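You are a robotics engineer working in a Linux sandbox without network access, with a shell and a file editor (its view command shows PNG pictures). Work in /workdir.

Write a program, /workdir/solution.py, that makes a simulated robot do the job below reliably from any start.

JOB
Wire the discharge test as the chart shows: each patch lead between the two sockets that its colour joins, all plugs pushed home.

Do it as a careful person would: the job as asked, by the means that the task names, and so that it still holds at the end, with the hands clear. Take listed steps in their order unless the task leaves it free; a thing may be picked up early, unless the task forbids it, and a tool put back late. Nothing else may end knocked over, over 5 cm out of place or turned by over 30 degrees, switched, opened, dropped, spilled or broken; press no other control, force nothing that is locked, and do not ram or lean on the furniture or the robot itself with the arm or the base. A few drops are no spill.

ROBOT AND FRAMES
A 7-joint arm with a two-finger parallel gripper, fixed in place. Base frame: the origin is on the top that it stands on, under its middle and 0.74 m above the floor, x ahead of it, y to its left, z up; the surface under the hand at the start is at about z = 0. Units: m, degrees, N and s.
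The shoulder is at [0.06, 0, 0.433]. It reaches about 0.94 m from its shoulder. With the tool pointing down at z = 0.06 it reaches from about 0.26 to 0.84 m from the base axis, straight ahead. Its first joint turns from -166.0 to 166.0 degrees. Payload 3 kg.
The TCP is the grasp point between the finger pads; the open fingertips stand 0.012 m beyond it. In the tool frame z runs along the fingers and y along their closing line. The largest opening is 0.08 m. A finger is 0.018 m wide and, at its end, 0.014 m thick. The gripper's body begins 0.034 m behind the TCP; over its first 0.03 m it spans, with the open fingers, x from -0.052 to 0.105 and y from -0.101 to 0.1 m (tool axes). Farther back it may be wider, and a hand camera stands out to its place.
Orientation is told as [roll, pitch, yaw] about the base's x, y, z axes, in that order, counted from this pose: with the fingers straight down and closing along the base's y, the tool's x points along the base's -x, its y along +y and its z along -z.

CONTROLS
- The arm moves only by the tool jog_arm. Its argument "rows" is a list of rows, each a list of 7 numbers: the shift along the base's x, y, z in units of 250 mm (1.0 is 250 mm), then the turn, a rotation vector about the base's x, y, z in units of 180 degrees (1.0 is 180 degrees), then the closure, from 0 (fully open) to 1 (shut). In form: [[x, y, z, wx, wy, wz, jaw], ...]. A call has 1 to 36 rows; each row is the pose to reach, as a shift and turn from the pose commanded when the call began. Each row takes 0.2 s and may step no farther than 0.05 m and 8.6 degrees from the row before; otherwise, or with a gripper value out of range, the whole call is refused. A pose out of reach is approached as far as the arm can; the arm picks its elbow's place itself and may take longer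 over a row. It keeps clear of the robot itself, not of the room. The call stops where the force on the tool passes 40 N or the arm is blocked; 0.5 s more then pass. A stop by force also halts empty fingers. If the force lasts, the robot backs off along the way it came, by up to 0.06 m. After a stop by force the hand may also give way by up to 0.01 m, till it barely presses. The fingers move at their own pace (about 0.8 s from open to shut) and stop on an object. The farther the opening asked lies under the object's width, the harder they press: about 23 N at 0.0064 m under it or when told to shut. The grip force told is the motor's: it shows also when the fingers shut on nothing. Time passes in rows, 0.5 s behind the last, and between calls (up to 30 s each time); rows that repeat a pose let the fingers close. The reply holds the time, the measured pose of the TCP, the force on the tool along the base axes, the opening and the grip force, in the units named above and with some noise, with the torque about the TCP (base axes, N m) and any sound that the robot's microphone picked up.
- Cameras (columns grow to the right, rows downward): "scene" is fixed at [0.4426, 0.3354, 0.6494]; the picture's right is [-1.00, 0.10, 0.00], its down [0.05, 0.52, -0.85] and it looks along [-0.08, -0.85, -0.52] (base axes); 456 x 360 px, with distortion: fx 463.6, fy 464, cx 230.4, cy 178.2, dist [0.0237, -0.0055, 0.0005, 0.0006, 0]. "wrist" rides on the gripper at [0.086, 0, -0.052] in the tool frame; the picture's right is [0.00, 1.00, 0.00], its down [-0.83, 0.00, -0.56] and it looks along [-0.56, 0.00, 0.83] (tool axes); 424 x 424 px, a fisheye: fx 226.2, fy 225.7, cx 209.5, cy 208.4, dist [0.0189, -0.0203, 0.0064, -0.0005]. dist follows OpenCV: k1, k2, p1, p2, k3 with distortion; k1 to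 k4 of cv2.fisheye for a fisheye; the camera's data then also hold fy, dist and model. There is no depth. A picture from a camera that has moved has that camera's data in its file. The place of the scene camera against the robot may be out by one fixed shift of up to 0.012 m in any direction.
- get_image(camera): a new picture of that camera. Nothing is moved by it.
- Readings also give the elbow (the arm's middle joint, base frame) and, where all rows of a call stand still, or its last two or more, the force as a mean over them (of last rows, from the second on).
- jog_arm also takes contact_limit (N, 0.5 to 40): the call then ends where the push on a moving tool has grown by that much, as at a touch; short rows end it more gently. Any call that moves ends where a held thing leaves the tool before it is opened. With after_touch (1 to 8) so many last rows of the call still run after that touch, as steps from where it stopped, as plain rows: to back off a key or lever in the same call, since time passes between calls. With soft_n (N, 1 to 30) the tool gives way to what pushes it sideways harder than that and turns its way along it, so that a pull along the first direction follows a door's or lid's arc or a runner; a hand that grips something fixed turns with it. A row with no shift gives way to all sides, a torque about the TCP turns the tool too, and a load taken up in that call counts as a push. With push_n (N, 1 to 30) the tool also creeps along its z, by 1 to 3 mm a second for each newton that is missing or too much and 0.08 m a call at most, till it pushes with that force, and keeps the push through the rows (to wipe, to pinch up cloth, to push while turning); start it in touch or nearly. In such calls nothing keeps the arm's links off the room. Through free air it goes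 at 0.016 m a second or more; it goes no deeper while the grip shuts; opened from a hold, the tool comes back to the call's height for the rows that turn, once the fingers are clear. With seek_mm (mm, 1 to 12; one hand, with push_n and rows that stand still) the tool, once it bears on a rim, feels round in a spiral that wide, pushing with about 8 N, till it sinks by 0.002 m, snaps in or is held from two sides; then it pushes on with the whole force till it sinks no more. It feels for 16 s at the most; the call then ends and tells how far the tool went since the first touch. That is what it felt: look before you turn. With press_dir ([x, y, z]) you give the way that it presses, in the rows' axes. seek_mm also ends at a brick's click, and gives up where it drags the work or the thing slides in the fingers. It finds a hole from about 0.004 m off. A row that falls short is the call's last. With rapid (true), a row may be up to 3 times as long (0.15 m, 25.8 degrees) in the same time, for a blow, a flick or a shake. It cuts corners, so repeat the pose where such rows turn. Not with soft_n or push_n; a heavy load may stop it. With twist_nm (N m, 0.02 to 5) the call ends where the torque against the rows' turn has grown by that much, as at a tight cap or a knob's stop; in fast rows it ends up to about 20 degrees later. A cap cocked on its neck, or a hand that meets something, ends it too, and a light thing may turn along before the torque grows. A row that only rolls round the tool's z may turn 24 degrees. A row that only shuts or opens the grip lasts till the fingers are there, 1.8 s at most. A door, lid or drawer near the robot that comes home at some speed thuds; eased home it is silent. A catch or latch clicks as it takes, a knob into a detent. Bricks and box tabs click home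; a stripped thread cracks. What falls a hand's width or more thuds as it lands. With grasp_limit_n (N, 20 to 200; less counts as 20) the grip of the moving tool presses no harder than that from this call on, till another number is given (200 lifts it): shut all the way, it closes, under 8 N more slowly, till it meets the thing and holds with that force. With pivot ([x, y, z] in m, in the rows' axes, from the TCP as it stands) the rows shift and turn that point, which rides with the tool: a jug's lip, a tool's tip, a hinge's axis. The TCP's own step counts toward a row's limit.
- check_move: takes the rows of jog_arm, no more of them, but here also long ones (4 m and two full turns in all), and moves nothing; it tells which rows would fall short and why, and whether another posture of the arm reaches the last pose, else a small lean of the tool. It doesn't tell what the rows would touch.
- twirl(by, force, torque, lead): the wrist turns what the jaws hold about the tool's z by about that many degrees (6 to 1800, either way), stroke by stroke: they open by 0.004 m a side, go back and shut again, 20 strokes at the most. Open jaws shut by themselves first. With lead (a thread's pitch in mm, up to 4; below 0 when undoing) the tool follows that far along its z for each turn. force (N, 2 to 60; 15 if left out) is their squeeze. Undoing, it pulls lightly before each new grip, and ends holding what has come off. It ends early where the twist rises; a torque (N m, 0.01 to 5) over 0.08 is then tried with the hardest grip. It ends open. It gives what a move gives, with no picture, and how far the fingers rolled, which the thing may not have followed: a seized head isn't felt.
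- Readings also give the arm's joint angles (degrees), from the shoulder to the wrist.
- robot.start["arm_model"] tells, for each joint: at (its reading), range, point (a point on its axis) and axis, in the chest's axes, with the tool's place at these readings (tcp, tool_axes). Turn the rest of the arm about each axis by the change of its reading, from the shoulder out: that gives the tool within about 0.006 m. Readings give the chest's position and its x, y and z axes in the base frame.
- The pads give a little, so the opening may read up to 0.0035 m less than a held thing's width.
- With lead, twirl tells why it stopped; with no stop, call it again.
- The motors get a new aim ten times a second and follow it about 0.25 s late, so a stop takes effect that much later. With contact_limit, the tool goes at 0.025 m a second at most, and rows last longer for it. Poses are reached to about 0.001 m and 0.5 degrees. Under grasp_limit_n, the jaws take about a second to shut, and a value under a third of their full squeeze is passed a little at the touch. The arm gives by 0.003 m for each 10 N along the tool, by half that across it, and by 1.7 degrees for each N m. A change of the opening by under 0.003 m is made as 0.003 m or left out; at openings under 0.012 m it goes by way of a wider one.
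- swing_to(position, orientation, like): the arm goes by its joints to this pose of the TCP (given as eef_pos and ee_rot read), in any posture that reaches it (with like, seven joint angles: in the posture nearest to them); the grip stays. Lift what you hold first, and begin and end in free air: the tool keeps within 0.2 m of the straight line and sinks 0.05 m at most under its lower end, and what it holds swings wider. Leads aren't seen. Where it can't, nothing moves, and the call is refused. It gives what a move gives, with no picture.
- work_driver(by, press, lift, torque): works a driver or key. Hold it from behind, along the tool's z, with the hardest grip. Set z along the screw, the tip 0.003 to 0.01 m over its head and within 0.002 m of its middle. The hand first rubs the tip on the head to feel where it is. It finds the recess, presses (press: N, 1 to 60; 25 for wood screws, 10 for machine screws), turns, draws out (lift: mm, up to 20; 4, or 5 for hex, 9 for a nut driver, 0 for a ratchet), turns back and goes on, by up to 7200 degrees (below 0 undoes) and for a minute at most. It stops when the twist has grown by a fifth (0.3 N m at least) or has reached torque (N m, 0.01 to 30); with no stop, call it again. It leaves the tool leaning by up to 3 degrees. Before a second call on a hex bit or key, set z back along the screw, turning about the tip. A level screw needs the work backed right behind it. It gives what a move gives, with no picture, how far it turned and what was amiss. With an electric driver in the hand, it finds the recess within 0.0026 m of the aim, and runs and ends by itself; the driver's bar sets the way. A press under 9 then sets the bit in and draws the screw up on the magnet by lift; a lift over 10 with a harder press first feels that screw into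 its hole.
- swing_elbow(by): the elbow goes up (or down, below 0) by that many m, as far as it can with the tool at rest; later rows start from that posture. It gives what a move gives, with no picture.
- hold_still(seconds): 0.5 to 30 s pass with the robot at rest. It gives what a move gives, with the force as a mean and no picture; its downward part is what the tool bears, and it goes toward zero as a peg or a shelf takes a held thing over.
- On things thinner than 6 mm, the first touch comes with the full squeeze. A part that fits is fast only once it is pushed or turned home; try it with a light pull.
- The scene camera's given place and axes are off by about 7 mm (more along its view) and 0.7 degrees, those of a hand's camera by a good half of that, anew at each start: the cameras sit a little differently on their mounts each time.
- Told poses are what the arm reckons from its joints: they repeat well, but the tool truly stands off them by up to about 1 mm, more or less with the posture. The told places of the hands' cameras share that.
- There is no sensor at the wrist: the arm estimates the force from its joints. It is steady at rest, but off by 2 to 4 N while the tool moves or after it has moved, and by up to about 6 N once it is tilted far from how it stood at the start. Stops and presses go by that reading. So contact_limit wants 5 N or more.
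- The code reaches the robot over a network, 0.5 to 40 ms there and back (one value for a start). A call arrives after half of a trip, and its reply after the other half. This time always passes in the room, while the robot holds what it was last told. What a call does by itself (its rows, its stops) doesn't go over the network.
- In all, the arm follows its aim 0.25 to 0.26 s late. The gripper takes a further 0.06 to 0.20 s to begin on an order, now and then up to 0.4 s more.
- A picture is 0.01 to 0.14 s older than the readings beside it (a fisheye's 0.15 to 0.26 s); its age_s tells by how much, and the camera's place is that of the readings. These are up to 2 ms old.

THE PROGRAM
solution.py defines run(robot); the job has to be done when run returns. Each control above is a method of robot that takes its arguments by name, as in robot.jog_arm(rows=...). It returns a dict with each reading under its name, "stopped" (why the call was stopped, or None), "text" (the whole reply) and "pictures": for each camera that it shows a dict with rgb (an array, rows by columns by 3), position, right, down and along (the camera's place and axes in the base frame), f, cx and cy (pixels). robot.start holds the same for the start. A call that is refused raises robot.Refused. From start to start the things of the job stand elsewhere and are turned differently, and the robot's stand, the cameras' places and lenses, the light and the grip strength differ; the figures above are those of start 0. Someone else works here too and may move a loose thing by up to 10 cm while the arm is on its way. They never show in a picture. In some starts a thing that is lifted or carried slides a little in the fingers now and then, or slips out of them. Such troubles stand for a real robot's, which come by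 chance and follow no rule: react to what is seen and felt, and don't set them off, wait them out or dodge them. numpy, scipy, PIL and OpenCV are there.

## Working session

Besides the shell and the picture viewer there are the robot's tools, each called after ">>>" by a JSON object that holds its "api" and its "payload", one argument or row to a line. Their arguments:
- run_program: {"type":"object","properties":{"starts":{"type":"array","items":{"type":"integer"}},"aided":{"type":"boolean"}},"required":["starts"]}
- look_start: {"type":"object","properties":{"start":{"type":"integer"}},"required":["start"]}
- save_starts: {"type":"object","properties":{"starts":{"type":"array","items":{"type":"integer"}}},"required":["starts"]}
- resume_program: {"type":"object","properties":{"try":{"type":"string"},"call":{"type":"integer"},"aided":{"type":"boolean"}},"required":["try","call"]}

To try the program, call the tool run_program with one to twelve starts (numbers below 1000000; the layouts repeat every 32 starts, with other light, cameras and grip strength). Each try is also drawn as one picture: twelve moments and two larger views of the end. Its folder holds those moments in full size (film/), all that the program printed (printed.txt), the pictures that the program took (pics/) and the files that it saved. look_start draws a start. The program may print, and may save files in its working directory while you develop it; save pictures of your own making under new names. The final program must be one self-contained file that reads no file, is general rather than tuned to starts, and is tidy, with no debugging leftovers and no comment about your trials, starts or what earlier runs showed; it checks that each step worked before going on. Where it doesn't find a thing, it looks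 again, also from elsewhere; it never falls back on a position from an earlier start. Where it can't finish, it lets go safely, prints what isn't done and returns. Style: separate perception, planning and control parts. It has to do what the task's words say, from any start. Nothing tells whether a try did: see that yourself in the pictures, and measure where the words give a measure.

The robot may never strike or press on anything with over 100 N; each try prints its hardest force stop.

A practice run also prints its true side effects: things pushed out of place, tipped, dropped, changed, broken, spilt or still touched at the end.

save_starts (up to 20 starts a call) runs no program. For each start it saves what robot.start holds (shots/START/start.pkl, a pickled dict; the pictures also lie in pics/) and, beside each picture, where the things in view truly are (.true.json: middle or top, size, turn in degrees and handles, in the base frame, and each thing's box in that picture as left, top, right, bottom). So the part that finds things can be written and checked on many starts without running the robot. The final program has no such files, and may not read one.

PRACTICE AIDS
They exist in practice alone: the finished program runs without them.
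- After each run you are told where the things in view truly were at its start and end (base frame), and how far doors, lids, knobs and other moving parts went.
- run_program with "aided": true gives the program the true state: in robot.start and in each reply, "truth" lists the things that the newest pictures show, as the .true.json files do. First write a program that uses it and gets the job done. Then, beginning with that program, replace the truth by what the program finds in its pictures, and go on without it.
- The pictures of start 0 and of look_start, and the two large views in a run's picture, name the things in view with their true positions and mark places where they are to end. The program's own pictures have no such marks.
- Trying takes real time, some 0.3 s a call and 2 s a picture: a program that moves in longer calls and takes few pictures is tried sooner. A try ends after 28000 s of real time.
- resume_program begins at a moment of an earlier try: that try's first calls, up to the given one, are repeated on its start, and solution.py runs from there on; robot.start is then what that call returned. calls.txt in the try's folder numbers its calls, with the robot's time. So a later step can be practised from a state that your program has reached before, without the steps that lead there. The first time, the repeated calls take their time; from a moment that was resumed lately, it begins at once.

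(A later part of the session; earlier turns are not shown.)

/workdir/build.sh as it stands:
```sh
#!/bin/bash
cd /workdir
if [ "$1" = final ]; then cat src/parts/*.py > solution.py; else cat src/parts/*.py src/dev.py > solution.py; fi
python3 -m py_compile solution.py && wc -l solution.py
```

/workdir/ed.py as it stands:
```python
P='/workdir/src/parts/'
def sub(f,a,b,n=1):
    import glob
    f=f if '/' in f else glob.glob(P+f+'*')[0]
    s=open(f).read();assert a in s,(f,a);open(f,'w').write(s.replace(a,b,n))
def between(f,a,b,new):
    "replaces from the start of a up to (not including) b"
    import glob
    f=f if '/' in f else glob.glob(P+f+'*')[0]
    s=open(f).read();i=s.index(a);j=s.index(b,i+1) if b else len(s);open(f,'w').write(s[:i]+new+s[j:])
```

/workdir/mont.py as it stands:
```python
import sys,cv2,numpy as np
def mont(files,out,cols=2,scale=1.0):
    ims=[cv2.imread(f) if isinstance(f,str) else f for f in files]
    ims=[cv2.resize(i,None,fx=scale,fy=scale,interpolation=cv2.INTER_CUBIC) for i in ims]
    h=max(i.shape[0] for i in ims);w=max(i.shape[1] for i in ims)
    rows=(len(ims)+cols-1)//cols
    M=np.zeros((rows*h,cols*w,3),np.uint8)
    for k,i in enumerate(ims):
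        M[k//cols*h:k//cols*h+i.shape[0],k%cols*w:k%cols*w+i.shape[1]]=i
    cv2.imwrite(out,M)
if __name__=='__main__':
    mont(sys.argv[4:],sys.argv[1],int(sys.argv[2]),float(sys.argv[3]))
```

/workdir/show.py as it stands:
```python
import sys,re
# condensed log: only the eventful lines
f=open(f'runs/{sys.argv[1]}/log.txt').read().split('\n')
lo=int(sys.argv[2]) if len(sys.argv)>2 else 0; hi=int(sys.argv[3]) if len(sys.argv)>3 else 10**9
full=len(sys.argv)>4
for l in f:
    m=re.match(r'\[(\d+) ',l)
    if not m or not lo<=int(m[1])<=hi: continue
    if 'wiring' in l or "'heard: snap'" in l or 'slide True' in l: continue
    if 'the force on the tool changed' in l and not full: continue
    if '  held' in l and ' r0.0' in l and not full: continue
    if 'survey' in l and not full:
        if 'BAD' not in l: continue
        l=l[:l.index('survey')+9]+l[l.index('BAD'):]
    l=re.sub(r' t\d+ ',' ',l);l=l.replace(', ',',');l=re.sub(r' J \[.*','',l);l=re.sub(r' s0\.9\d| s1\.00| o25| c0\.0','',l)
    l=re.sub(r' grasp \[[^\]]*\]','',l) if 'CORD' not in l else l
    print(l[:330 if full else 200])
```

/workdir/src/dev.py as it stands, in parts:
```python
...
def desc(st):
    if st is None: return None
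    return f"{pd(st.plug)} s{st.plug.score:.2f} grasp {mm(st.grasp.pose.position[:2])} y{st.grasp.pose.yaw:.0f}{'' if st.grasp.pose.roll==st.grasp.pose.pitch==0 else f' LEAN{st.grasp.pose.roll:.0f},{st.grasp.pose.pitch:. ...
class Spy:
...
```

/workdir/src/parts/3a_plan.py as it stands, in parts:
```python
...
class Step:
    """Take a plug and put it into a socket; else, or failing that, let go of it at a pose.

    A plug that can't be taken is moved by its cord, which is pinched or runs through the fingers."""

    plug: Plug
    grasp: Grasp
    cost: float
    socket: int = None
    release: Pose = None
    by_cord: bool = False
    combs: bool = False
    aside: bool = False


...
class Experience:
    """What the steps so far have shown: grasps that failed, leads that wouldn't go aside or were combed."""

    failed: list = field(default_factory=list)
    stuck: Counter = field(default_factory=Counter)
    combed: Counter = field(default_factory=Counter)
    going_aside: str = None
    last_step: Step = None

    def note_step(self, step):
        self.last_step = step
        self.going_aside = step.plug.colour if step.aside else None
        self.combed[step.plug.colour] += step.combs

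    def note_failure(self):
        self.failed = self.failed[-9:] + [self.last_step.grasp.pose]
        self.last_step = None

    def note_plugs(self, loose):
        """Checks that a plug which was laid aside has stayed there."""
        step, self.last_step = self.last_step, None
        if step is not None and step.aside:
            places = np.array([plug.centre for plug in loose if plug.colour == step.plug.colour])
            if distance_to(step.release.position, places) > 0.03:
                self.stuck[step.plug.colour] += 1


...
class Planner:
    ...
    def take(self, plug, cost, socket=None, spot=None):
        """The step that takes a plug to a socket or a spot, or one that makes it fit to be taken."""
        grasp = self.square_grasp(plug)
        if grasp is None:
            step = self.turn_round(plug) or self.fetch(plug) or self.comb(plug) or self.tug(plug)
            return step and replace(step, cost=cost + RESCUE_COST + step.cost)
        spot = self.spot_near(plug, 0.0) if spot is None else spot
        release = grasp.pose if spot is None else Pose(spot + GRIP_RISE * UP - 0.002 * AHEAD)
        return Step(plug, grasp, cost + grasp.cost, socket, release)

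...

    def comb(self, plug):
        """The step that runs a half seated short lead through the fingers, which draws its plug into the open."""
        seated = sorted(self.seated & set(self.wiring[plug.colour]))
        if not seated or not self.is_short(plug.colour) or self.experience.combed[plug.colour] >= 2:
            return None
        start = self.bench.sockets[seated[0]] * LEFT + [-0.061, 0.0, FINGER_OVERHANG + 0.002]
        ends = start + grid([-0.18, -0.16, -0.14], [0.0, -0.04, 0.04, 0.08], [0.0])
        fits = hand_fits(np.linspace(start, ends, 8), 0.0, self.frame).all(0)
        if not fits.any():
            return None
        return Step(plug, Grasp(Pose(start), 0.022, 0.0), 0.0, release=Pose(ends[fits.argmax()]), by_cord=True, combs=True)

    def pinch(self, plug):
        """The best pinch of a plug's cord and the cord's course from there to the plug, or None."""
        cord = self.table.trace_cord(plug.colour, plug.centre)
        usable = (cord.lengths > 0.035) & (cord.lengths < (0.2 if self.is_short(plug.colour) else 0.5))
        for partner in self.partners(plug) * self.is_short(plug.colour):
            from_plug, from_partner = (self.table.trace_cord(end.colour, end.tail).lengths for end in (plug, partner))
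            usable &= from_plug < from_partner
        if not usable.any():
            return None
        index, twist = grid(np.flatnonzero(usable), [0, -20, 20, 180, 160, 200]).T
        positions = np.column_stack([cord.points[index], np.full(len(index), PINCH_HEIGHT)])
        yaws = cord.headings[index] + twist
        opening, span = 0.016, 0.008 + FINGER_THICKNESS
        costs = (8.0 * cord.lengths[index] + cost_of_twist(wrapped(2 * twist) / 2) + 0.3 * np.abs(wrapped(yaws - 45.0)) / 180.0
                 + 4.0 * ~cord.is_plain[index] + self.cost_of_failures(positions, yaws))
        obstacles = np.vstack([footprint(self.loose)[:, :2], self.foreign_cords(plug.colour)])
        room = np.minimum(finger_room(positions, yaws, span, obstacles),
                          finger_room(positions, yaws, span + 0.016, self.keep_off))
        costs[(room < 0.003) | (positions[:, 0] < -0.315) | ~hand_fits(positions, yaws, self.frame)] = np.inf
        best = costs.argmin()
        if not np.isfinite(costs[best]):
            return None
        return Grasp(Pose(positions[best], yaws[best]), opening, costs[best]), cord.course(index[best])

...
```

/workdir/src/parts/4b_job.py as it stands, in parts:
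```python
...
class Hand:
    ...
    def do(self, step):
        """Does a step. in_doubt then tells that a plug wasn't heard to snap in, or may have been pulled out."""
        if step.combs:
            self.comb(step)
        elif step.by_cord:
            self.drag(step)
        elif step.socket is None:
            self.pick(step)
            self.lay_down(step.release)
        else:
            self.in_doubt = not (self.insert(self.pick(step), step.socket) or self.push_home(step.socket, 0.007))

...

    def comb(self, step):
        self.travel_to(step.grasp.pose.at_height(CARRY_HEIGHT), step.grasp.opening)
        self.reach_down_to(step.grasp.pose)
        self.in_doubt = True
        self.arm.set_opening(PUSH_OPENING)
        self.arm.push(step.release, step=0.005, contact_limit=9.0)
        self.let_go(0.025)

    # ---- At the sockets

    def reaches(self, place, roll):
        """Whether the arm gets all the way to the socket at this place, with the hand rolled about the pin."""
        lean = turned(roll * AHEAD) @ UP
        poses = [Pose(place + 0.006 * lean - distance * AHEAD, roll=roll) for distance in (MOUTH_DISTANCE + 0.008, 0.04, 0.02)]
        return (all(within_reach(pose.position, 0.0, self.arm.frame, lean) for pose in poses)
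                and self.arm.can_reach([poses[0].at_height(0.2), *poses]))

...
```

```bash
cd /workdir && cp -r src/parts v/parts_bak_031 && python3 - <<'E'
exec(open('/workdir/ed.py').read())
sub('3a','''    A plug that can't be taken is moved by its cord, which is pinched or runs through the fingers."""''','''    A plug that can't be taken is dragged by its cord."""''')
sub('3a','    combs: bool = False\n','')
sub('3a','''grasps that failed, leads that wouldn't go aside or were combed.''','''grasps that failed, and leads that wouldn't go aside.''')
sub('3a','    combed: Counter = field(default_factory=Counter)\n','')
sub('3a','        self.combed[step.plug.colour] += step.combs\n','')
sub('3a',' or self.comb(plug)','')
between('3a','    def comb(self, plug):','    def pinch(self','')
sub('4b','''        if step.combs:
            self.comb(step)
        elif step.by_cord:''','''        if step.by_cord:''')
between('4b','    def comb(self, step):','    # ---- At the sockets','')
sub('/workdir/src/dev.py',"+' COMB'*st.combs","")
E
grep -n -i comb src/parts/*.py src/dev.py lib.py; ./build.sh
```

```text
src/parts/1_geometry.py:79:    """All combinations of the values on these axes, one in a row."""
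1863 solution.py
```

>>> {"api": "run_program", "payload": {
  "starts": [34,36,32,33,37,39,44,45],
  "aided": true
}}

```text
start 34: the program ran to its end; ended at 849 s after 555 calls; force stops 0; side effects: none; picture: runs/032_start34/film.png
truly, at the start (base frame, m): red patch lead middle [0.248, 0.531, 0.005]; red banana plug middle [0.307, 0.443, 0.007], turned -163.0 degrees; red banana plug middle [0.243, 0.43, 0.007], turned -164.0 degrees; yellow patch lead middle [0.346, 0.624, 0.006]; yellow banana plug middle [0.444, 0.591, 0.007], turned -127.0 degrees; yellow banana plug middle [0.405, 0.54, 0.007], turned -126.0 degrees; blue patch lead middle [0.288, 0.464, 0.003]; blue banana plug middle [0.385, 0.432, 0.007], turned -125.0 degrees; blue banana plug middle [0.349, 0.38, 0.007], turned -126.0 degrees; black patch lead middle [0.251, 0.542, 0.003]; black banana plug middle [0.11, 0.28, 0.007], turned -149.0 degrees; black banana plug middle [0.548, 0.541, 0.007], turned -150.0 degrees
truly, at the end (base frame, m): red patch lead middle [0.492, 0.549, 0.022]; red banana plug middle [0.569, 0.502, 0.036], turned -135.0 degrees; red banana plug middle [0.523, 0.456, 0.036], turned -135.0 degrees; yellow patch lead middle [0.392, 0.46, 0.021]; yellow banana plug middle [0.481, 0.413, 0.036], turned -135.0 degrees; yellow banana plug middle [0.435, 0.367, 0.036], turned -135.0 degrees; blue patch lead middle [0.301, 0.368, 0.019]; blue banana plug middle [0.393, 0.325, 0.036], turned -135.0 degrees; blue banana plug middle [0.347, 0.279, 0.036], turned -135.0 degrees; black patch lead middle [0.365, 0.485, 0.014]; black banana plug middle [0.304, 0.237, 0.036], turned -135.0 degrees; black banana plug middle [0.612, 0.544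, 0.036], turned -135.0 degrees; wiring chart middle [0.597, 0.183, 0.133], turned -138.0 degrees
All leads are wired as the chart shows. steps 18 setbacks 1 t 849 cpu 90

start 36: the program ran to its end; ended at 889 s after 566 calls; force stops 0; side effects: none; picture: runs/032_start36/film.png
truly, at the start (base frame, m): red patch lead middle [0.127, 0.469, 0.003]; red banana plug middle [0.227, 0.446, 0.007], turned -122.0 degrees; red banana plug middle [0.195, 0.391, 0.007], turned -121.0 degrees; yellow patch lead middle [0.433, 0.645, 0.003]; yellow banana plug middle [0.511, 0.578, 0.007], turned -149.0 degrees; yellow banana plug middle [0.456, 0.544, 0.007], turned -149.0 degrees; blue patch lead middle [0.234, 0.458, 0.003]; blue banana plug middle [0.335, 0.44, 0.007], turned -118.0 degrees; blue banana plug middle [0.305, 0.383, 0.007], turned -118.0 degrees; black patch lead middle [0.255, 0.588, 0.002]; black banana plug middle [0.135, 0.324, 0.007], turned -142.0 degrees; black banana plug middle [0.557, 0.613, 0.007], turned -142.0 degrees
truly, at the end (base frame, m): red patch lead middle [0.41, 0.548, 0.019]; red banana plug middle [0.499, 0.502, 0.036], turned -135.0 degrees; red banana plug middle [0.453, 0.456, 0.036], turned -135.0 degrees; yellow patch lead middle [0.327, 0.443, 0.026]; yellow banana plug middle [0.41, 0.413, 0.036], turned -135.0 degrees; yellow banana plug middle [0.364, 0.367, 0.036], turned -135.0 degrees; blue patch lead middle [0.23, 0.368, 0.02]; blue banana plug middle [0.322, 0.325, 0.036], turned -135.0 degrees; blue banana plug middle [0.276, 0.279, 0.036], turned -135.0 degrees; black patch lead middle [0.281, 0.531, 0.01]; black banana plug middle [0.234, 0.237, 0.036], turned -135.0 degrees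; black banana plug middle [0.541, 0.544, 0.036], turned -135.0 degrees; wiring chart middle [0.519, 0.193, 0.133], turned -139.0 degrees
All leads are wired as the chart shows. steps 21 setbacks 1 t 889 cpu 85

start 32: the program ran to its end; ended at 801 s after 499 calls; force stops 0; side effects: none; picture: runs/032_start32/film.png
truly, at the start (base frame, m): red patch lead middle [0.294, -0.288, 0.003]; red banana plug middle [0.21, -0.348, 0.007], turned 107.0 degrees; red banana plug middle [0.191, -0.287, 0.007], turned 107.0 degrees; yellow patch lead middle [0.519, -0.354, 0.004]; yellow banana plug middle [0.462, -0.449, 0.007], turned 138.0 degrees; yellow banana plug middle [0.434, -0.391, 0.007], turned 136.0 degrees; blue patch lead middle [0.415, -0.335, 0.006]; blue banana plug middle [0.345, -0.402, 0.007], turned 112.0 degrees; blue banana plug middle [0.306, -0.346, 0.007], turned 109.0 degrees; black patch lead middle [0.396, -0.343, 0.002]; black banana plug middle [0.106, -0.27, 0.007], turned 134.0 degrees; black banana plug middle [0.462, -0.635, 0.007], turned 134.0 degrees; wiring chart middle [0.041, -0.587, 0.133], turned 131.0 degrees
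truly, at the end (base frame, m): red patch lead middle [0.408, -0.483, 0.021]; red banana plug middle [0.36, -0.57, 0.036], turned 135.0 degrees; red banana plug middle [0.314, -0.524, 0.036], turned 135.0 degrees; yellow patch lead middle [0.315, -0.389, 0.019]; yellow banana plug middle [0.272, -0.481, 0.036], turned 135.0 degrees; yellow banana plug middle [0.226, -0.435, 0.036], turned 135.0 degrees; blue patch lead middle [0.227, -0.301, 0.02]; blue banana plug middle [0.184, -0.393, 0.036], turned 135.0 degrees; blue banana plug middle [0.138, -0.347, 0.036], turned 135.0 degrees; black patch lead middle [0.379, -0.345, 0.01]; black banana plug middle [0.095, -0.304, 0.036], turned 135.0 degrees; black banana plug middle [0.403, -0.612, 0.036], turned 135.0 degrees; wiring chart middle [0.041, -0.587, 0.133], turned 131.0 degrees
All leads are wired as the chart shows. steps 18 setbacks 0 t 801 cpu 71

start 33: the program ran to its end; ended at 778 s after 490 calls; force stops 0; side effects: none; picture: runs/032_start33/film.png
truly, at the start (base frame, m): red patch lead middle [0.233, 0.326, 0.005]; red banana plug middle [0.313, 0.26, 0.007], turned -147.0 degrees; red banana plug middle [0.258, 0.227, 0.007], turned -148.0 degrees; yellow patch lead middle [0.456, 0.436, 0.003]; yellow banana plug middle [0.537, 0.372, 0.007], turned -146.0 degrees; yellow banana plug middle [0.483, 0.336, 0.007], turned -146.0 degrees; blue patch lead middle [0.311, 0.358, 0.006]; blue banana plug middle [0.411, 0.327, 0.007], turned -124.0 degrees; blue banana plug middle [0.371, 0.276, 0.007], turned -124.0 degrees; black patch lead middle [0.289, 0.302, 0.002]; black banana plug middle [0.27, 0.004, 0.007], turned -125.0 degrees; black banana plug middle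 [0.562, 0.422, 0.007], turned -125.0 degrees
truly, at the end (base frame, m): red patch lead middle [0.477, 0.403, 0.021]; red banana plug middle [0.57, 0.36, 0.036], turned -135.0 degrees; red banana plug middle [0.524, 0.314, 0.036], turned -135.0 degrees; yellow patch lead middle [0.393, 0.318, 0.019]; yellow banana plug middle [0.481, 0.272, 0.036], turned -135.0 degrees; yellow banana plug middle [0.435, 0.226, 0.036], turned -135.0 degrees; blue patch lead middle [0.31, 0.233, 0.019]; blue banana plug middle [0.393, 0.184, 0.036], turned -135.0 degrees; blue banana plug middle [0.347, 0.138, 0.036], turned -135.0 degrees; black patch lead middle [0.372, 0.34, 0.017]; black banana plug middle [0.304, 0.095, 0.036], turned -135.0 degrees; black banana plug middle [0.612, 0.403, 0.036], turned -135.0 degrees; wiring chart middle [0.596, 0.035, 0.133], turned -132.0 degrees
All leads are wired as the chart shows. steps 17 setbacks 0 t 778 cpu 73

start 37: the program ran to its end; ended at 804 s after 516 calls; force stops 0; side effects: none; picture: runs/032_start37/film.png
truly, at the start (base frame, m): red patch lead middle [0.212, 0.38, 0.003]; red banana plug middle [0.296, 0.32, 0.007], turned -144.0 degrees; red banana plug middle [0.244, 0.282, 0.007], turned -144.0 degrees; yellow patch lead middle [0.408, 0.534, 0.003]; yellow banana plug middle [0.511, 0.531, 0.007], turned -110.0 degrees; yellow banana plug middle [0.49, 0.471, 0.007], turned -110.0 degrees; blue patch lead middle [0.304, 0.397, 0.003]; blue banana plug middle [0.401, 0.364, 0.007], turned -127.0 degrees; blue banana plug middle [0.363, 0.312, 0.007], turned -127.0 degrees; black patch lead middle [0.329, 0.545, 0.002]; black banana plug middle [0.185, 0.284, 0.007], turned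 -150.0 degrees; black banana plug middle [0.627, 0.538, 0.007], turned -150.0 degrees; wiring chart middle [0.621, 0.162, 0.133], turned -136.0 degrees
truly, at the end (base frame, m): red patch lead middle [0.48, 0.477, 0.02]; red banana plug middle [0.57, 0.431, 0.036], turned -135.0 degrees; red banana plug middle [0.524, 0.385, 0.036], turned -135.0 degrees; yellow patch lead middle [0.389, 0.386, 0.02]; yellow banana plug middle [0.481, 0.343, 0.036], turned -135.0 degrees; yellow banana plug middle [0.435, 0.297, 0.036], turned -135.0 degrees; blue patch lead middle [0.301, 0.298, 0.02]; blue banana plug middle [0.393, 0.254, 0.036], turned -135.0 degrees; blue banana plug middle [0.347, 0.208, 0.036], turned -135.0 degrees; black patch lead middle [0.348, 0.458, 0.01]; black banana plug middle [0.304, 0.166, 0.036], turned -135.0 degrees; black banana plug middle [0.612, 0.473, 0.036], turned -135.0 degrees; wiring chart middle [0.621, 0.162, 0.133], turned -136.0 degrees
All leads are wired as the chart shows. steps 17 setbacks 0 t 804 cpu 70

start 39: the program ran to its end; ended at 821 s after 514 calls; force stops 0; side effects: none; picture: runs/032_start39/film.png
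truly, at the start (base frame, m): red patch lead middle [0.39, -0.002, 0.003]; red banana plug middle [0.411, -0.103, 0.007], turned 173.0 degrees; red banana plug middle [0.347, -0.096, 0.007], turned 173.0 degrees; yellow patch lead middle [0.714, 0.036, 0.003]; yellow banana plug middle [0.761, -0.056, 0.007], turned -171.0 degrees; yellow banana plug middle [0.698, -0.066, 0.007], turned -171.0 degrees; blue patch lead middle [0.583, 0.025, 0.003]; blue banana plug middle [0.622, -0.07, 0.007], turned -175.0 degrees; blue banana plug middle [0.559, -0.076, 0.007], turned -175.0 degrees; black patch lead middle [0.569, 0.092, 0.002]; black banana plug middle [0.308, -0.053, 0.007], turned 178.0 degrees; black banana plug middle [0.818, -0.074, 0.007], turned 178.0 degrees; wiring chart middle [0.591, -0.405, 0.133], turned -180.0 degrees
truly, at the end (base frame, m): red patch lead middle [0.672, -0.052, 0.02]; red banana plug middle [0.707, -0.148, 0.036], turned -180.0 degrees; red banana plug middle [0.642, -0.148, 0.036], turned 180.0 degrees; yellow patch lead middle [0.548, -0.053, 0.019]; yellow banana plug middle [0.582, -0.148, 0.036], turned 180.0 degrees; yellow banana plug middle [0.517, -0.148, 0.036], turned 180.0 degrees; blue patch lead middle [0.423, -0.052, 0.02]; blue banana plug middle [0.457, -0.148, 0.036], turned 180.0 degrees; blue banana plug middle [0.392, -0.148, 0.036], turned 180.0 degrees; black patch lead middle [0.559, 0.033, 0.01]; black banana plug middle [0.332, -0.148, 0.036], turned 180.0 degrees; black banana plug middle [0.767, -0.148, 0.036], turned 180.0 degrees; wiring chart middle [0.591, -0.405, 0.133], turned -180.0 degrees
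All leads are wired as the chart shows. steps 19 setbacks 0 t 821 cpu 76

start 44: the program ran to its end; ended at 803 s after 509 calls; force stops 0; side effects: none; picture: runs/032_start44/film.png
truly, at the start (base frame, m): red patch lead middle [0.247, 0.39, 0.003]; red banana plug middle [0.33, 0.328, 0.007], turned -145.0 degrees; red banana plug middle [0.277, 0.292, 0.007], turned -145.0 degrees; yellow patch lead middle [0.342, 0.59, 0.007]; yellow banana plug middle [0.435, 0.533, 0.007], turned -137.0 degrees; yellow banana plug middle [0.369, 0.493, 0.007], turned -142.0 degrees; blue patch lead middle [0.297, 0.493, 0.005]; blue banana plug middle [0.375, 0.42, 0.007], turned -147.0 degrees; blue banana plug middle [0.315, 0.397, 0.007], turned -149.0 degrees; black patch lead middle [0.315, 0.529, 0.003]; black banana plug middle [0.255, 0.236, 0.007], turned -133.0 degrees; black banana plug middle [0.602, 0.61, 0.007], turned -133.0 degrees; wiring chart middle [0.496, 0.104, 0.133], turned -138.0 degrees
truly, at the end (base frame, m): red patch lead middle [0.45, 0.478, 0.027]; red banana plug middle [0.534, 0.466, 0.036], turned 45.0 degrees; red banana plug middle [0.488, 0.42, 0.036], turned 45.0 degrees; yellow patch lead middle [0.357, 0.425, 0.02]; yellow banana plug middle [0.446, 0.378, 0.036], turned -135.0 degrees; yellow banana plug middle [0.4, 0.332, 0.036], turned -135.0 degrees; blue patch lead middle [0.267, 0.334, 0.021]; blue banana plug middle [0.357, 0.29, 0.036], turned -135.0 degrees; blue banana plug middle [0.311, 0.244, 0.036], turned -135.0 degrees; black patch lead middle [0.335, 0.498, 0.01]; black banana plug middle [0.269, 0.201, 0.036], turned -135.0 degrees; black banana plug middle [0.577, 0.509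, 0.036], turned -135.0 degrees; wiring chart middle [0.496, 0.104, 0.133], turned -138.0 degrees
All leads are wired as the chart shows. steps 16 setbacks 0 t 803 cpu 65

start 45: the program ran to its end; ended at 791 s after 487 calls; force stops 0; side effects: none; picture: runs/032_start45/film.png
truly, at the start (base frame, m): red patch lead middle [0.407, 0.065, 0.003]; red banana plug middle [0.419, -0.038, 0.007], turned 168.0 degrees; red banana plug middle [0.356, -0.025, 0.007], turned 168.0 degrees; yellow patch lead middle [0.647, 0.051, 0.003]; yellow banana plug middle [0.632, -0.051, 0.007], turned 154.0 degrees; yellow banana plug middle [0.574, -0.022, 0.007], turned 154.0 degrees; blue patch lead middle [0.459, -0.008, 0.003]; blue banana plug middle [0.486, -0.102, 0.007], turned -175.0 degrees; blue banana plug middle [0.422, -0.107, 0.007], turned -175.0 degrees; black patch lead middle [0.44, 0.101, 0.002]; black banana plug middle [0.221, -0.102, 0.007], turned -168.0 degrees; black banana plug middle [0.721, 0.0, 0.007], turned -168.0 degrees
truly, at the end (base frame, m): red patch lead middle [0.622, -0.052, 0.02]; red banana plug middle [0.657, -0.148, 0.036], turned -180.0 degrees; red banana plug middle [0.592, -0.148, 0.036], turned -180.0 degrees; yellow patch lead middle [0.502, -0.053, 0.019]; yellow banana plug middle [0.532, -0.148, 0.036], turned -180.0 degrees; yellow banana plug middle [0.467, -0.148, 0.036], turned -180.0 degrees; blue patch lead middle [0.389, -0.054, 0.021]; blue banana plug middle [0.408, -0.148, 0.036], turned 180.0 degrees; blue banana plug middle [0.342, -0.148, 0.036], turned -180.0 degrees; black patch lead middle [0.526, 0.028, 0.01]; black banana plug middle [0.283, -0.148, 0.036], turned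 -180.0 degrees; black banana plug middle [0.718, -0.148, 0.036], turned 180.0 degrees; wiring chart middle [0.519, -0.372, 0.133], turned -178.0 degrees
All leads are wired as the chart shows. steps 17 setbacks 0 t 791 cpu 73
```

```bash
cd /workdir && for s in 34 36; do echo == $s; python3 show.py 032_start$s; done; for s in 32 33 37 39 44 45; do echo == $s; python3 show.py 032_start$s | grep -v -e STEP -e 'press True' | cut -c1-170; done
```

```text
== 34
[34 p12] rolls [0,0,0,0,0,0,0,0]
[52 p21] STEP red[-159,-66,7]h-28 y-28 -> [-242,0] y0 cost 2.8
[71 p25] STEP red[-213,-9,12]h-7r-14 y-7 LEAN1,10 -> [-242,0] y0 cost 2.8
[90 p29] STEP red[-215,-9,11]h-8r-14 y-8 LEAN1,9 -> [-242,0] y0 cost 2.8
[109 p33] survey 3 BAD bla[-56,173,3]h-14s0.91 true bla[-59,173,7]h-15
[109 p33] STEP yel[-159,66,5]h9 y9 -> [-242,62] y0 cost 3.3
[115 p34]    ! ['stopped in row 4: the held thing left the tool; the commanded pose is '] [-160,67,75] [-1. -1.  0.] 0.0
[115 p34] PRINT Setback: the arm was stopped on its way
[123 p37] STEP yel[-168,131,7]h7 y7 -> [-242,125] y0 cost 4.0
[142 p41] STEP yel[-169,71,7]h13 y13 c0.7 -> [-242,62] y0 cost 2.3
[161 p45] STEP bla[-58,172,5]h-14 y-14 -> socket 0 cost 1.0
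[170 p47]   held [ 1.4 -0.2 -9.6] r2.0 h-0.5 guess [ 1.4  0.  -9.4] true [-0.  -0.4 -9.2] 0 0
[184 p47]   press False [-22.2 218.1  46.4] [-1. -0.  2.] 0.0121 35 [(-42,1),(-23,6),(-23,9),(-23,11),(-22,15),(-22,17),(-22,1)]
[203 p47]   press True [-41.1 217.7  44. ] [-3.  1.  1.] 0.0082 0 [(-46,11),(-46,13),(-45,15),(-41,12),(-41,14),(-41,18),(-41,3)]
[224 p56] STEP red[-198,-114,9]h-32r-6 y-32 c0.2 -> [-192,-62] y0 cost 6.0
[243 p60] STEP red[-209,-11,11]h-5r-14 y-5 LEAN1,10 o19 c0.1 -> [-107,94] y0 cost 4.9
[262 p64] STEP bla[-185,-321,5]h-42 y-62 o32 c0.5 -> socket 7 cost 1.5
[275 p66]   held [ 1.9 -0.1 -9.5] r5.3 h-0.3 guess [ 1.7  0.  -9.2] true [ 0.5 -0.1 -8.8] 3 1
[288 p66]   press False [ -21.2 -217.2   46.3] [-3.  4.  2.] 0.0121 35 [(-41,1),(-23,10),(-22,14),(-22,15),(-21,20),(-21,25),(-21,3)]
[305 p66]   press True [ -41.3 -217.2   43.6] [-1.  0.  1.] 0.0082 0 [(-46,7),(-46,11),(-46,14),(-41,11),(-41,16),(-41,21),(-41,1)]
[314 p69] STEP red[-137,-72,8]h-47 y-47 c0.2 -> [-107,31] y0 cost 3.6
[333 p73] STEP red[-107,86,10]h22r-8 y22 LEAN-2,5 -> socket 1 cost 2.1
[342 p75]   held [ 1.5 -0.1 -6.9] r-5.2 h0.3 guess [ 1.3  0.  -6.7] true [ 1.  -0.1 -8.3] -5 0
[356 p75]   press True [-18.5 157.9  43.4] [-2.  1.  3.] 0.0121 35 [(-25,5),(-24,7),(-23,11),(-23,13),(-18,9),(-18,12),(-18,1)]
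[364 p78] STEP red[-68,34,7]h-33 y-23 o28 c0.1 -> socket 2 cost 1.1
[373 p80]   held [ 1.  -0.5 -9.3] r0.1 h-1.1 guess [ 2.   0.  -9.1] true [-0.1  0.6 -8.9] 0 0
[386 p80]   press False [-20.8  92.9  45.3] [-1.  0. -2.] 0.0121 35 [(-42,0),(-23,5),(-23,8),(-22,11),(-21,13),(-21,15),(-21,1)]
[404 p80]   press True [-41.4  92.4  44.4] [-2.  1. -1.] 0.0083 0 [(-46,6),(-46,10),(-46,11),(-45,15),(-41,13),(-41,16),(-41,1)]
[413 p83] STEP blu[-72,-87,7]h16 y16 -> socket 6 cost 2.4
[422 p85]   held [ 1.3 -0.4 -8.7] r-0.4 h-1.4 guess [ 1.7  0.  -9.5] true [ 0.6  0.2 -9.4] 0 0
[435 p85]   press True [ -17.9 -157.    45. ] [-1.  4. -1.] 0.0121 34 [(-42,0),(-23,8),(-23,11),(-22,15),(-18,9),(-18,15),(-18,1)]
[443 p88] STEP blu[-86,-26,6]h42 y42 -> socket 5 cost 1.0
[452 p90]   held [ 2.2 -0.2 -9.5] r-0.1 h-0.1 guess [ 2.   0.  -9.7] true [ 1.3  0.9 -9.8] 0 0
[465 p90]   press True [-18.  -91.8  45.5] [-1.  1. -0.] 0.0121 35 [(-43,0),(-24,7),(-23,10),(-23,13),(-18,9),(-18,11),(-18,1)]
[473 p93] STEP yel[-210,91,8]h8 y8 o19 c0.8 -> [-132,-31] y0 cost 4.1
[492 p97] STEP yel[-200,116,7]h56 y56 c0.2 -> socket 3 cost 2.3
[501 p99]   held [ 2.1 -0.5 -8.4] r3.6 h0.1 guess [ 2.4  0.  -8.6] true [ 1.7  0.  -8. ] 4 1
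[514 p99]   press True [-18.4  32.9  45.1] [-2.  1.  2.] 0.0121 35 [(-42,0),(-24,9),(-23,11),(-23,14),(-18,9),(-18,11),(-18,1)]
[522 p102] STEP yel[-105,-42,7]h-36 y-36 -> socket 4 cost 1.0
[531 p104]   held [ 1.9 -0.1 -8.6] r0.7 h-1.5 guess [ 2.7  0.  -9.2] true [ 0.7  0.1 -9.2] 0 0
[544 p104]   press True [-17.8 -32.2  45.3] [ 0.  3. -1.] 0.0121 35 [(-43,1),(-24,5),(-23,8),(-22,10),(-22,13),(-18,8),(-18,-2)]
[554 p108] gaps {0: 0.1,1: 0.6,2: 0.3,3: 0.4,4: 0.7,5: 0.1,6: 0.0,7: -0.3}
[555 p108] PRINT All leads are wired as the chart shows.
[555 p108] truth red[-17,158,36]h-0 red[-17,93,36]h-0 yel[-17,33,36]h-0 yel[-17,-32,36]h-0 blu[-17,-92,36]h-0 blu[-17,-157,36]h-0 bla[-18,-217,36]h-0 bla[-16,218,36]h-0
== 36
[38 p12] rolls [0,0,0,0,0,0,0,-18]
[44 p15] STEP red[-153,-138,6]h14 y14 -> [-242,-125] y0 cost 2.8
[63 p19] STEP red[-184,-76,6]h-10 y-10 c0.2 -> [-242,0] y0 cost 1.3
[82 p23] STEP bla[-146,-225,4]h-7 y-7 -> socket 7 cost 1.0
[91 p25]   held [ 1.8  1.  -8.5] r0.1 h-1.0 guess [ 1.5  0.  -9.2] true [-0.4  0.2 -9. ] 0 0
[92 p25]    ! ["ed as far as the arm can: row 4 (row 4: the arm would meet the robot's body; short by 0.008 m and 2.0 degrees)"] [-75,-217,47] [ 1. -1. -2.] 0.0122
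[93 p25]    ! ["ed as far as the arm can: row 1 (row 1: the arm would meet the robot's body; short by 0.012 m and 2.0 degrees)"] [-74,-216,47] [-1. -1. -2.] 0.0122
[93 p25] PRINT Setback: the arm didn't reach its aim
[106 p28] STEP bla[-147,-225,5]h1 y1 c0.7 -> socket 7 cost 1.7
[115 p30]   held [ 1.7  0.9 -8.9] r0.3 h-1.0 guess [ 2.   0.  -9.5] true [-0.3 -0.6 -9.1] 0 0
[116 p30]    ! ["ed as far as the arm can: row 4 (row 4: the arm would meet the robot's body; short by 0.007 m and 2.0 degrees)"] [-74,-217,46] [ 1. -1.  1.] 0.0122
[129 p30]   press True [ -18.3 -216.    44.9] [-0. -4.  1.] 0.0122 28 [(-42,0),(-23,10),(-23,12),(-19,9),(-19,13),(-18,18),(-18,1)]
[137 p33] STEP yel[-76,160,7]h-14 y-14 -> [-162,125] y0 cost 4.9
[156 p37] STEP yel[-83,211,7]h-9 y-9 -> [-192,188] y0 cost 4.1
[175 p41] STEP yel[-159,124,7]h-2 y-2 -> [-242,62] y0 cost 2.9
[194 p45] STEP yel[-189,185,6]h18 y18 -> [-242,125] y0 cost 1.5
[213 p49] STEP bla[-53,278,5]h-6 y-6 LEAN7,0 -> [-80,250] y0 cost 3.5
[232 p53] STEP bla[-77,252,6]h-13 y-13 -> socket 0 cost 1.0
[241 p55]   held [ 2.5  1.2 -9.3] r1.4 h-1.0 guess [  2.4   0.  -10.1] true [ 0.9 -0.2 -9.4] 0 0
[255 p55]   press False [-23.1 216.2  46.9] [-2.  1.  2.] 0.0122 28 [(-25,6),(-24,8),(-24,11),(-24,14),(-23,16),(-23,19),(-23,2)]
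[273 p55]   press True [-41.4 217.   44.2] [-2.  0.  0.] 0.0084 0 [(-46,8),(-46,13),(-46,15),(-41,11),(-41,14),(-41,17),(-41,4)]
[282 p58] STEP red[-204,-112,7]h-7r2 y-7 c0.2 -> [-162,-62] y0 cost 6.6
[301 p62] STEP red[-233,2,6]h36 y36 c0.2 -> [-132,94] y0 cost 5.2
[320 p66] STEP red[-154,-49,7]h-38 y-38 c0.2 -> [-132,31] y0 cost 4.1
[339 p70] STEP red[-130,94,7]h6 y6 -> socket 1 cost 2.3
[348 p72]   held [ 1.8  1.4 -9.7] r-0.6 h0.4 guess [ 2.2  0.  -9.8] true [-0.3 -0.4 -9.5] 0 0
[361 p72]   press True [-17.9 156.3  45.7] [-1. -1. -0.] 0.0122 28 [(-42,2),(-24,6),(-24,9),(-23,11),(-22,13),(-18,8),(-18,0)]
[369 p75] survey 3 BAD yel[-210,120,7]h22s0.70 true yel[-211,117,7]h21 yel[-235,133,6]h-189r3s0.61 true yel[-234,132,7]h-1
[369 p75] STEP red[-119,42,7]h-58r3 y-48 o28 c0.1 -> socket 2 cost 1.1
[378 p77]   held [ 2.6  1.4 -8.1] r-1.0 h-1.0 guess [ 2.7  0.  -9.6] true [ 1.6 -0.2 -9.3] 0 0
[392 p77]   press True [-20.2  91.1  44.6] [-2.  1.  1.] 0.0122 27 [(-26,8),(-25,11),(-25,13),(-24,15),(-20,12),(-20,17),(-20,2)]
[400 p80] survey 3 BAD yel[-232,132,5]h-3s0.61 true yel[-234,132,7]h-1
[400 p80] STEP blu[-70,-66,7]h17 y17 -> socket 6 cost 2.5
[409 p82]   held [ 2.   1.3 -9.6] r-0.1 h-0.9 guess [ 2.5  0.  -9.5] true [ 0.4 -0.3 -8.9] 0 0
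[422 p82]   press True [ -18.3 -158.7   45.5] [ 1.  3. -2.] 0.0122 28 [(-42,0),(-23,9),(-23,11),(-19,9),(-19,9),(-18,14),(-18,-1)]
[430 p85] survey 3 BAD yel[-233,133,5]h-2s0.62 true yel[-234,132,7]h-1
[430 p85] STEP blu[-90,-12,7]h49 y49 -> socket 5 cost 1.0
[439 p87]   held [ 0.8  1.3 -9.5] r-0.3 h0.6 guess [ 1.5  0.  -9.3] true [-1.7  0.3 -9.2] 0 0
[452 p87]   press True [-16.5 -94.1  45.1] [-1.  0. -4.] 0.0122 28 [(-42,1),(-23,6),(-22,9),(-21,11),(-20,14),(-16,10),(-16,0)]
[460 p90] survey 3 BAD yel[-233,133,6]h-2s0.62 true yel[-234,132,7]h-1
[460 p90] STEP yel[-213,118,8]h24 s0.70 grasp [-276,90] y24 o16 c0.6 -> [-297,13] y24 CORD cost 6.1
[465 p91]   table [-277.1   91.3   12.6] [-1. -1.  0.]
[479 p94] STEP yel[-235,46,7]h29r3 y29 c0.2 -> [-162,-31] y0 cost 3.8
[498 p98] STEP yel[-234,125,6]h49 s0.77 y49 c0.2 -> socket 3 cost 2.4
[507 p100]   held [  1.7   1.8 -10. ] r-0.8 h0.1 guess [ 2.1  0.  -9.9] true [-1.8  0.1 -9.2] 0 0
[520 p100]   press True [-17.4  31.2  45.4] [-1. -1. -0.] 0.0122 28 [(-43,-1),(-24,6),(-23,9),(-22,12),(-22,14),(-17,9),(-17,1)]
[528 p103] STEP yel[-144,-45,7]h-59r2 y-69 o28 c0.3 -> socket 4 cost 1.3
[541 p105]   held [ 2.4  1.4 -8. ] r-1.2 h-0.0 guess [ 2.5  0.  -9.8] true [ 1.8 -0.  -9.7] 0 0
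[555 p105]   press True [-20.3 -33.9  44.9] [-2.  0.  0.] 0.0122 28 [(-25,10),(-25,12),(-24,14),(-20,10),(-20,14),(-20,18),(-20,-1)]
[565 p109] gaps {0: 0.2,1: 0.7,2: 0.9,3: -0.3,4: 0.7,5: -0.3,6: -0.4,7: 1.0}
[566 p109] PRINT All leads are wired as the chart shows.
[566 p109] truth red[-18,156,36]h-0 red[-18,91,36]h-0 yel[-18,31,36]h-0 yel[-18,-34,36]h-0 blu[-18,-94,36]h-0 blu[-18,-159,36]h-0 bla[-18,-218,36]h-0 bla[-18,216,36]h-0
== 32
[34 p12] rolls [0,0,0,0,0,0,0,0]
[73 p20]    ! [' as the arm can: row 6 (row 6: joint 5,6 at its end (1 is at the shoulder); short by 0.019 m and 0.0 degrees)'] [-176,-73,206] [-2.  0. -2.] 0.0799
[73 p20]    SWING [-66.  24.  22. 126. 164. -33. -77.]
[107 p29]   held [ 1.4 -0.4 -8.9] r0.7 h-0.3 guess [ 1.6  0.  -9.5] true [ 1.7  0.4 -9.2] 0 0
[226 p51]   held [ 1.3 -0.8 -8.8] r1.0 h-1.5 guess [ 1.9  0.  -9. ] true [ 0.8 -0.2 -8.8] 1 -1
[239 p51]   press False [-21.2 -31.6  44.6] [-3.  0. -1.] 0.0122 32 [(-42,1),(-24,9),(-24,14),(-23,16),(-22,19),(-21,22),(-21,1)]
[275 p56]   held [ 2.2 -0.1 -9.4] r-0.4 h0.6 guess [ 2.6  0.  -9.7] true [ 1.5 -0.3 -9.6] 0 0
[344 p69]   held [ 2.6 -0.9 -9. ] r0.1 h-0.9 guess [ 2.9  0.  -8.8] true [ 1.4 -0.1 -9.3] 0 0
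[374 p74]   held [ 2.8 -0.6 -9.3] r0.2 h0.1 guess [ 3.2  0.  -9.3] true [ 2.4  0.4 -9.3] 0 0
[443 p87]   held [ 3.3 -0.7 -9.9] r-0.9 h-0.1 guess [ 2.9  0.  -9.9] true [ 2.6 -0.5 -9. ] -1 0
[474 p92]   held [ 2.6 -0.5 -9.6] r-0.2 h-1.0 guess [ 3.1  0.  -9.4] true [ 2.2  0.4 -9.5] 0 0
[497 p96] gaps {0: 0.4,1: 0.1,2: 0.4,3: 0.7,4: 0.3,5: 0.1,6: -0.4,7: -0.0}
[498 p96] PRINT All leads are wired as the chart shows.
[498 p96] truth red[-16,158,36]h-0 red[-16,93,36]h-0 yel[-17,33,36]h-0 yel[-17,-32,36]h-0 blu[-17,-91,36]h-0 blu[-17,-156,36]h-0 bla[-17,-217,36]h-0 bla[-17,218,36]h-0
== 33
[36 p12] rolls [0,0,0,0,0,0,0,-10]
[37 p12]    SWING [ 148.   15. -101.  143.   23.   42.   74.]
[90 p25]   held [ 1.4  1.3 -8.6] r-0.3 h0.8 guess [ 1.2  0.  -9.4] true [ 0.2  0.5 -9.7] 0 0
[139 p34]   held [ 1.7  1.2 -9.8] r-1.4 h0.3 s0.88 guess [ 2.1  0.  -9.2] true [-0.1  0.4 -9.7] 0 0
[170 p39]   held [ 1.8  1.1 -9.2] r-0.5 h-0.9 s0.89 guess [ 1.9  0.  -9.4] true [ 0.5 -0.2 -8.7] 0 0
[186 p39]    SWING [141.  33. -95. 141.  44.  51.  60.]
[220 p48]   held [ 1.4  1.2 -9. ] r-0.3 h-0.3 guess [ 2.   0.  -9.8] true [-0.4  0.2 -9.1] 0 0
[250 p53]   held [ 8.   1.4 -9.4] r-2.2 h0.9 s0.89 guess [ 8.2  0.  -9.6] true [ 5.3 -0.3 -8.6] -2 0
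[340 p70]   held [ 1.6  1.5 -9.1] r-0.9 h-0.2 guess [ 1.8  0.  -9.6] true [ 0.2 -0.3 -9. ] 0 0
[371 p75]   held [  1.4   1.2 -10.1] r-4.1 h0.9 guess [ 1.6  0.  -9.8] true [-0.4 -0.2 -9.4] -1 -1
[384 p75]   press False [-22.  156.6  45.2] [-1.  2. -6.] 0.0125 28 [(-43,0),(-24,7),(-24,8),(-23,11),(-22,14),(-22,16),(-22,1)]
[418 p79]   table [-150.8 -183.1   12.5] [-1. -1.  1.]
[440 p83]   table [-188.9 -144.5   12.3] [ 0. -1. -0.]
[463 p88]   held [ 1.4  0.4 -8.6] r1.0 h-1.6 guess [ 1.5  0.  -9.3] true [ 0.5 -0.4 -9. ] 0 0
[487 p92] gaps {0: -1.8,1: 0.4,2: 0.3,3: -0.1,4: -0.1,5: -0.4,6: -0.6,7: -0.0}
[488 p92] PRINT All leads are wired as the chart shows.
[488 p92] truth red[-17,157,36]h-0 red[-17,92,36]h-0 yel[-18,31,36]h-0 yel[-18,-34,36]h-0 blu[-18,-93,36]h-0 blu[-18,-158,36]h-0 bla[-18,217,36]h-0
== 37
[34 p12] rolls [0,0,0,0,0,0,0,0]
[73 p20]    ! [' as the arm can: row 3 (row 3: joint 5,6 at its end (1 is at the shoulder); short by 0.018 m and 0.0 degrees)'] [-209,-93,153] [-1.  2. -0.] 0.0797
[73 p20]    SWING [ 54.  37.  15. 112. 164. -33. -55.]
[107 p29]   held [ 2.3  1.1 -8.8] r-0.1 h-0.6 guess [ 2.   0.  -9.5] true [ 1.3 -0.1 -9. ] 0 0
[157 p38]   held [  1.7   1.3 -10. ] r0.4 h-0.8 guess [  2.   0. -10.] true [ 0.7 -0.1 -9.8] 0 0
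[170 p38]   press False [ -21.7 -158.9   45.3] [-1. -0. -4.] 0.0122 37 [(-43,1),(-25,11),(-24,14),(-23,16),(-23,20),(-22,23),(-22,1)]
[206 p43]   held [  2.5   1.  -10.2] r1.5 h0.7 guess [ 2.4  0.  -9.6] true [ 0.2  0.2 -9.4] 1 1
[293 p60]   held [ 2.   1.  -9.3] r1.4 h-0.0 guess [ 1.8  0.  -9.7] true [ 0.1  0.1 -9.1] 0 0
[306 p60]   press False [-21.9 216.5  46.3] [-3. -1.  1.] 0.0122 37 [(-43,-2),(-24,9),(-23,10),(-23,12),(-22,15),(-22,17),(-22,4)]
[343 p65]   held [ 1.5  1.  -8.9] r-0.0 h-0.5 guess [ 2.1  0.  -9.7] true [ 1.  -0.2 -9.6] 1 1
[373 p70]   held [  1.2   0.9 -10.2] r2.9 h-0.3 guess [ 2.1  0.  -9.9] true [-0.7  0.3 -9.3] 3 0
[441 p83]   held [ 1.8  0.8 -5.7] r4.7 h0.5 guess [ 2.4  0.  -6.1] true [ 0.2  0.  -5. ] 4 1
[454 p83]   press False [-20.3 156.2  41.6] [-3.  0. -1.] 0.0124 37 [(-42,-1),(-22,7),(-22,9),(-22,11),(-21,13),(-20,16),(-20,2)]
[491 p88]   held [ 2.4  1.  -8.1] r0.2 h-0.9 guess [ 2.5  0.  -9.3] true [ 2.2 -0.6 -9.2] 0 0
[514 p92] gaps {0: -0.1,1: -0.2,2: 0.2,3: 0.6,4: 0.8,5: -0.3,6: -0.7,7: -0.4}
[515 p92] PRINT All leads are wired as the chart shows.
[515 p92] truth red[-17,157,36]h-0 red[-17,92,36]h-0 yel[-17,32,36]h-0 yel[-17,-34,36]h-0 blu[-17,-94,36]h-0 blu[-17,-159,36]h-0 bla[-17,-219,36]h-0 bla[-17,216,36]h-0
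== 39
[34 p12] rolls [0,0,0,0,0,0,0,0]
[125 p33]   held [ 2.   0.6 -8.7] r0.5 h-0.1 guess [ 2.3  0.  -9.3] true [ 0.2 -0.4 -9.6] 0 1
[141 p33]    SWING [ 81.  32. -87. 135.  43.  52.  55.]
[194 p46]   held [ 1.4  0.8 -8.8] r-0.1 h-1.1 guess [ 1.8  0.  -9.3] true [-0.6  0.4 -9.2] 0 -1
[224 p51]   held [ 1.6  0.6 -9.3] r-0.4 h0.9 guess [ 2.   0.  -9.3] true [-0.8 -0.3 -9.1] 0 1
[292 p64]   held [ 1.9  0.5 -8.5] r5.1 h-0.4 guess [ 2.2  0.  -9.1] true [ 0.2  0.2 -8.6] 3 0
[305 p64]   press False [-21.9 217.   45.9] [-5. -4.  1.] 0.0123 25 [(-42,0),(-24,8),(-23,11),(-23,14),(-22,16),(-22,20),(-22,5)]
[341 p69]   held [ 1.3  0.9 -8.7] r-0.2 h-0.8 guess [ 2.1  0.  -9.2] true [-0.9 -0.6 -9. ] 0 0
[371 p74]   held [ 1.7  1.2 -8.7] r-0.6 h0.8 guess [ 2.4  0.  -9. ] true [-0.2  0.5 -9.3] 0 0
[458 p91]   held [ 1.7  0.8 -8.6] r-0.8 h0.1 guess [ 1.8  0.  -9.3] true [-0.4 -0.9 -9.2] 0 0
[489 p96]   held [  1.5   1.  -10. ] r-0.0 h0.8 guess [ 2.4  0.  -9.9] true [ -1.7  -0.1 -10.1] 0 0
[512 p100] gaps {0: 0.5,1: 0.9,2: 1.0,3: 0.5,4: 0.1,5: 0.5,6: 0.3,7: -0.4}
[513 p100] PRINT All leads are wired as the chart shows.
[513 p100] truth red[-18,156,36]h-0 red[-18,91,36]h-0 yel[-18,31,36]h-0 yel[-18,-34,36]h-0 blu[-18,-94,36]h-0 blu[-18,-159,36]h-0 bla[-19,-219,36]h-0 bla[-18,216,36]h-0
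== 44
[34 p12] rolls [0,0,0,0,0,0,0,0]
[106 p29]   held [11.3  1.6 -9.1] r0.3 h-0.1 guess [11.   0.  -9.1] true [ 9.5  0.2 -9.1] 0 -1
[125 p29]    SWING [129.  20. -72. 131.  28.  46.  82.]
[159 p38]   held [ 2.1  1.  -9.3] r1.9 h-0.7 guess [ 2.1  0.  -9.3] true [ 0.3  0.5 -9.1] 0 0
[172 p38]   press False [-23.  216.4  46.4] [-0. -3. -0.] 0.0122 28 [(-42,0),(-24,6),(-24,10),(-24,12),(-23,15),(-23,17),(-23,0)]
[209 p43]   held [ 2.   1.3 -8.5] r-0.3 h-1.2 guess [ 2.3  0.  -9.1] true [ 1.1 -0.3 -9.3] 0 0
[239 p48]   held [  2.5   1.6 -10.1] r-0.7 h-0.7 guess [ 2.4  0.  -9.7] true [ 1.   0.4 -9.4] 0 0
[288 p57]   held [ 1.3  1.3 -9.1] r-0.1 h-0.1 guess [ 1.9  0.  -9.3] true [-0.3  0.3 -9.3] 0 0
[318 p62]   held [ 1.1  1.3 -8.1] r-0.6 h-0.9 guess [ 1.8  0.  -9. ] true [ 1.2  0.6 -9.2] 0 0
[381 p73] survey 3 BAD red[-215,-30,11]h39r-10s0.89 true red[-218,-25,9]h5r-11
[413 p79]   held [ 2.2  1.1 -9.3] r2.2 h-0.9 s0.89 guess [ 2.4  0.  -9.7] true [-0.5 -0.1 -6.9] 1 0
[426 p79]   press False [-21.2  90.7  44.6] [-1. -0. -4.] 0.0122 29 [(-43,1),(-23,3),(-22,6),(-22,9),(-22,11),(-21,15),(-21,1)]
[431 p79]    ! ['stopped in row 5: the held thing left the tool; the commanded pose is '] [-56,93,45] [ 1. -1. -1.] 0.0119
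[464 p84]   held [ 1.3  1.4 -9. ] r-0.8 h0.2 guess [ 1.8  0.  -9.5] true [ 0.6  0.3 -9.3] 0 1
[477 p84]   press False [-21.9 156.3  44.9] [-0. -3. -4.] 0.0122 28 [(-43,0),(-23,6),(-23,8),(-22,11),(-22,13),(-22,16),(-22,1)]
[507 p88] gaps {0: -0.4,1: -0.0,2: -0.6,3: -0.1,4: -0.7,5: -0.2,6: -0.6,7: -0.2}
[508 p88] PRINT All leads are wired as the chart shows.
[508 p88] truth red[4,156,36]h180 red[4,91,36]h180 yel[-17,31,36]h-0 yel[-17,-34,36]h-0 blu[-18,-94,36]h-0 blu[-18,-159,36]h-0 bla[-17,-219,36]h-0 bla[-17,217,36]h-0
== 45
[35 p12] rolls [0,0,0,0,0,0,0,-5]
[36 p12]    SWING [ 108.   15. -111.  146.   22.   41.   69.]
[108 p29]   held [ 2.1  0.9 -9.9] r1.5 h0.3 guess [  2.2   0.  -10. ] true [  1.   -0.6 -10.1] 0 0
[121 p29]   press False [-22.7 216.6  46.8] [-2.  2.  0.] 0.0119 45 [(-43,2),(-24,6),(-24,9),(-23,11),(-23,14),(-23,16),(-23,0)]
[177 p38]   held [ 1.6  1.3 -9.8] r-0.8 h0.2 guess [ 1.9  0.  -9.7] true [ 0.1 -0.8 -9.1] 0 0
[207 p43]   held [ 1.6  1.2 -9.4] r-1.2 h-0.6 s0.89 guess [ 1.9  0.  -9.3] true [ 1.  -0.  -9.1] 0 0
[223 p43]    SWING [ 101.   22. -103.  146.   30.   44.   64.]
[257 p52]   held [  1.6   1.2 -10. ] r-0.3 h1.3 guess [ 2.2  0.  -9.9] true [ 0.2  0.  -9.5] 0 1
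[287 p57]   held [  1.4   1.3 -10.4] r-0.2 h0.2 guess [  2.4   0.  -10.1] true [-0.3 -0.2 -9.8] 0 0
[355 p70]   held [ 1.6  1.2 -9.5] r-1.1 h0.2 guess [ 1.9  0.  -9.9] true [ 0.9 -0.1 -9.3] -1 0
[386 p75]   held [  2.    1.2 -11.2] r-0.3 h1.6 guess [  2.2   0.  -10.2] true [-0.1 -0.6 -9.9] 0 1
[413 p79]   table [-240.2 -216.1   12.5] [0. 1. 2.]
[435 p83]   table [-179.7 -140.8   12.4] [-1. -1.  1.]
[458 p88]   held [ 2.   0.6 -7.9] r-0.6 h-0.8 guess [ 1.7  0.  -9.3] true [ 1.9 -0.8 -9.1] 0 0
[475 p88]    SWING [ 94.  27. -97. 142.  33.  52.  61.]
[483 p92] gaps {0: -0.9,1: -0.3,2: 1.0,3: -0.5,4: -0.2,5: -1.3,6: -1.0,7: -0.2}
[484 p92] PRINT All leads are wired as the chart shows.
[484 p92] truth red[-17,156,36]h-0 red[-17,91,36]h-0 yel[-17,31,36]h-0 yel[-17,-34,36]h-0 blu[-17,-93,36]h-0 blu[-17,-159,36]h-0 bla[-17,-218,36]h-0 bla[-17,217,36]h-0
```

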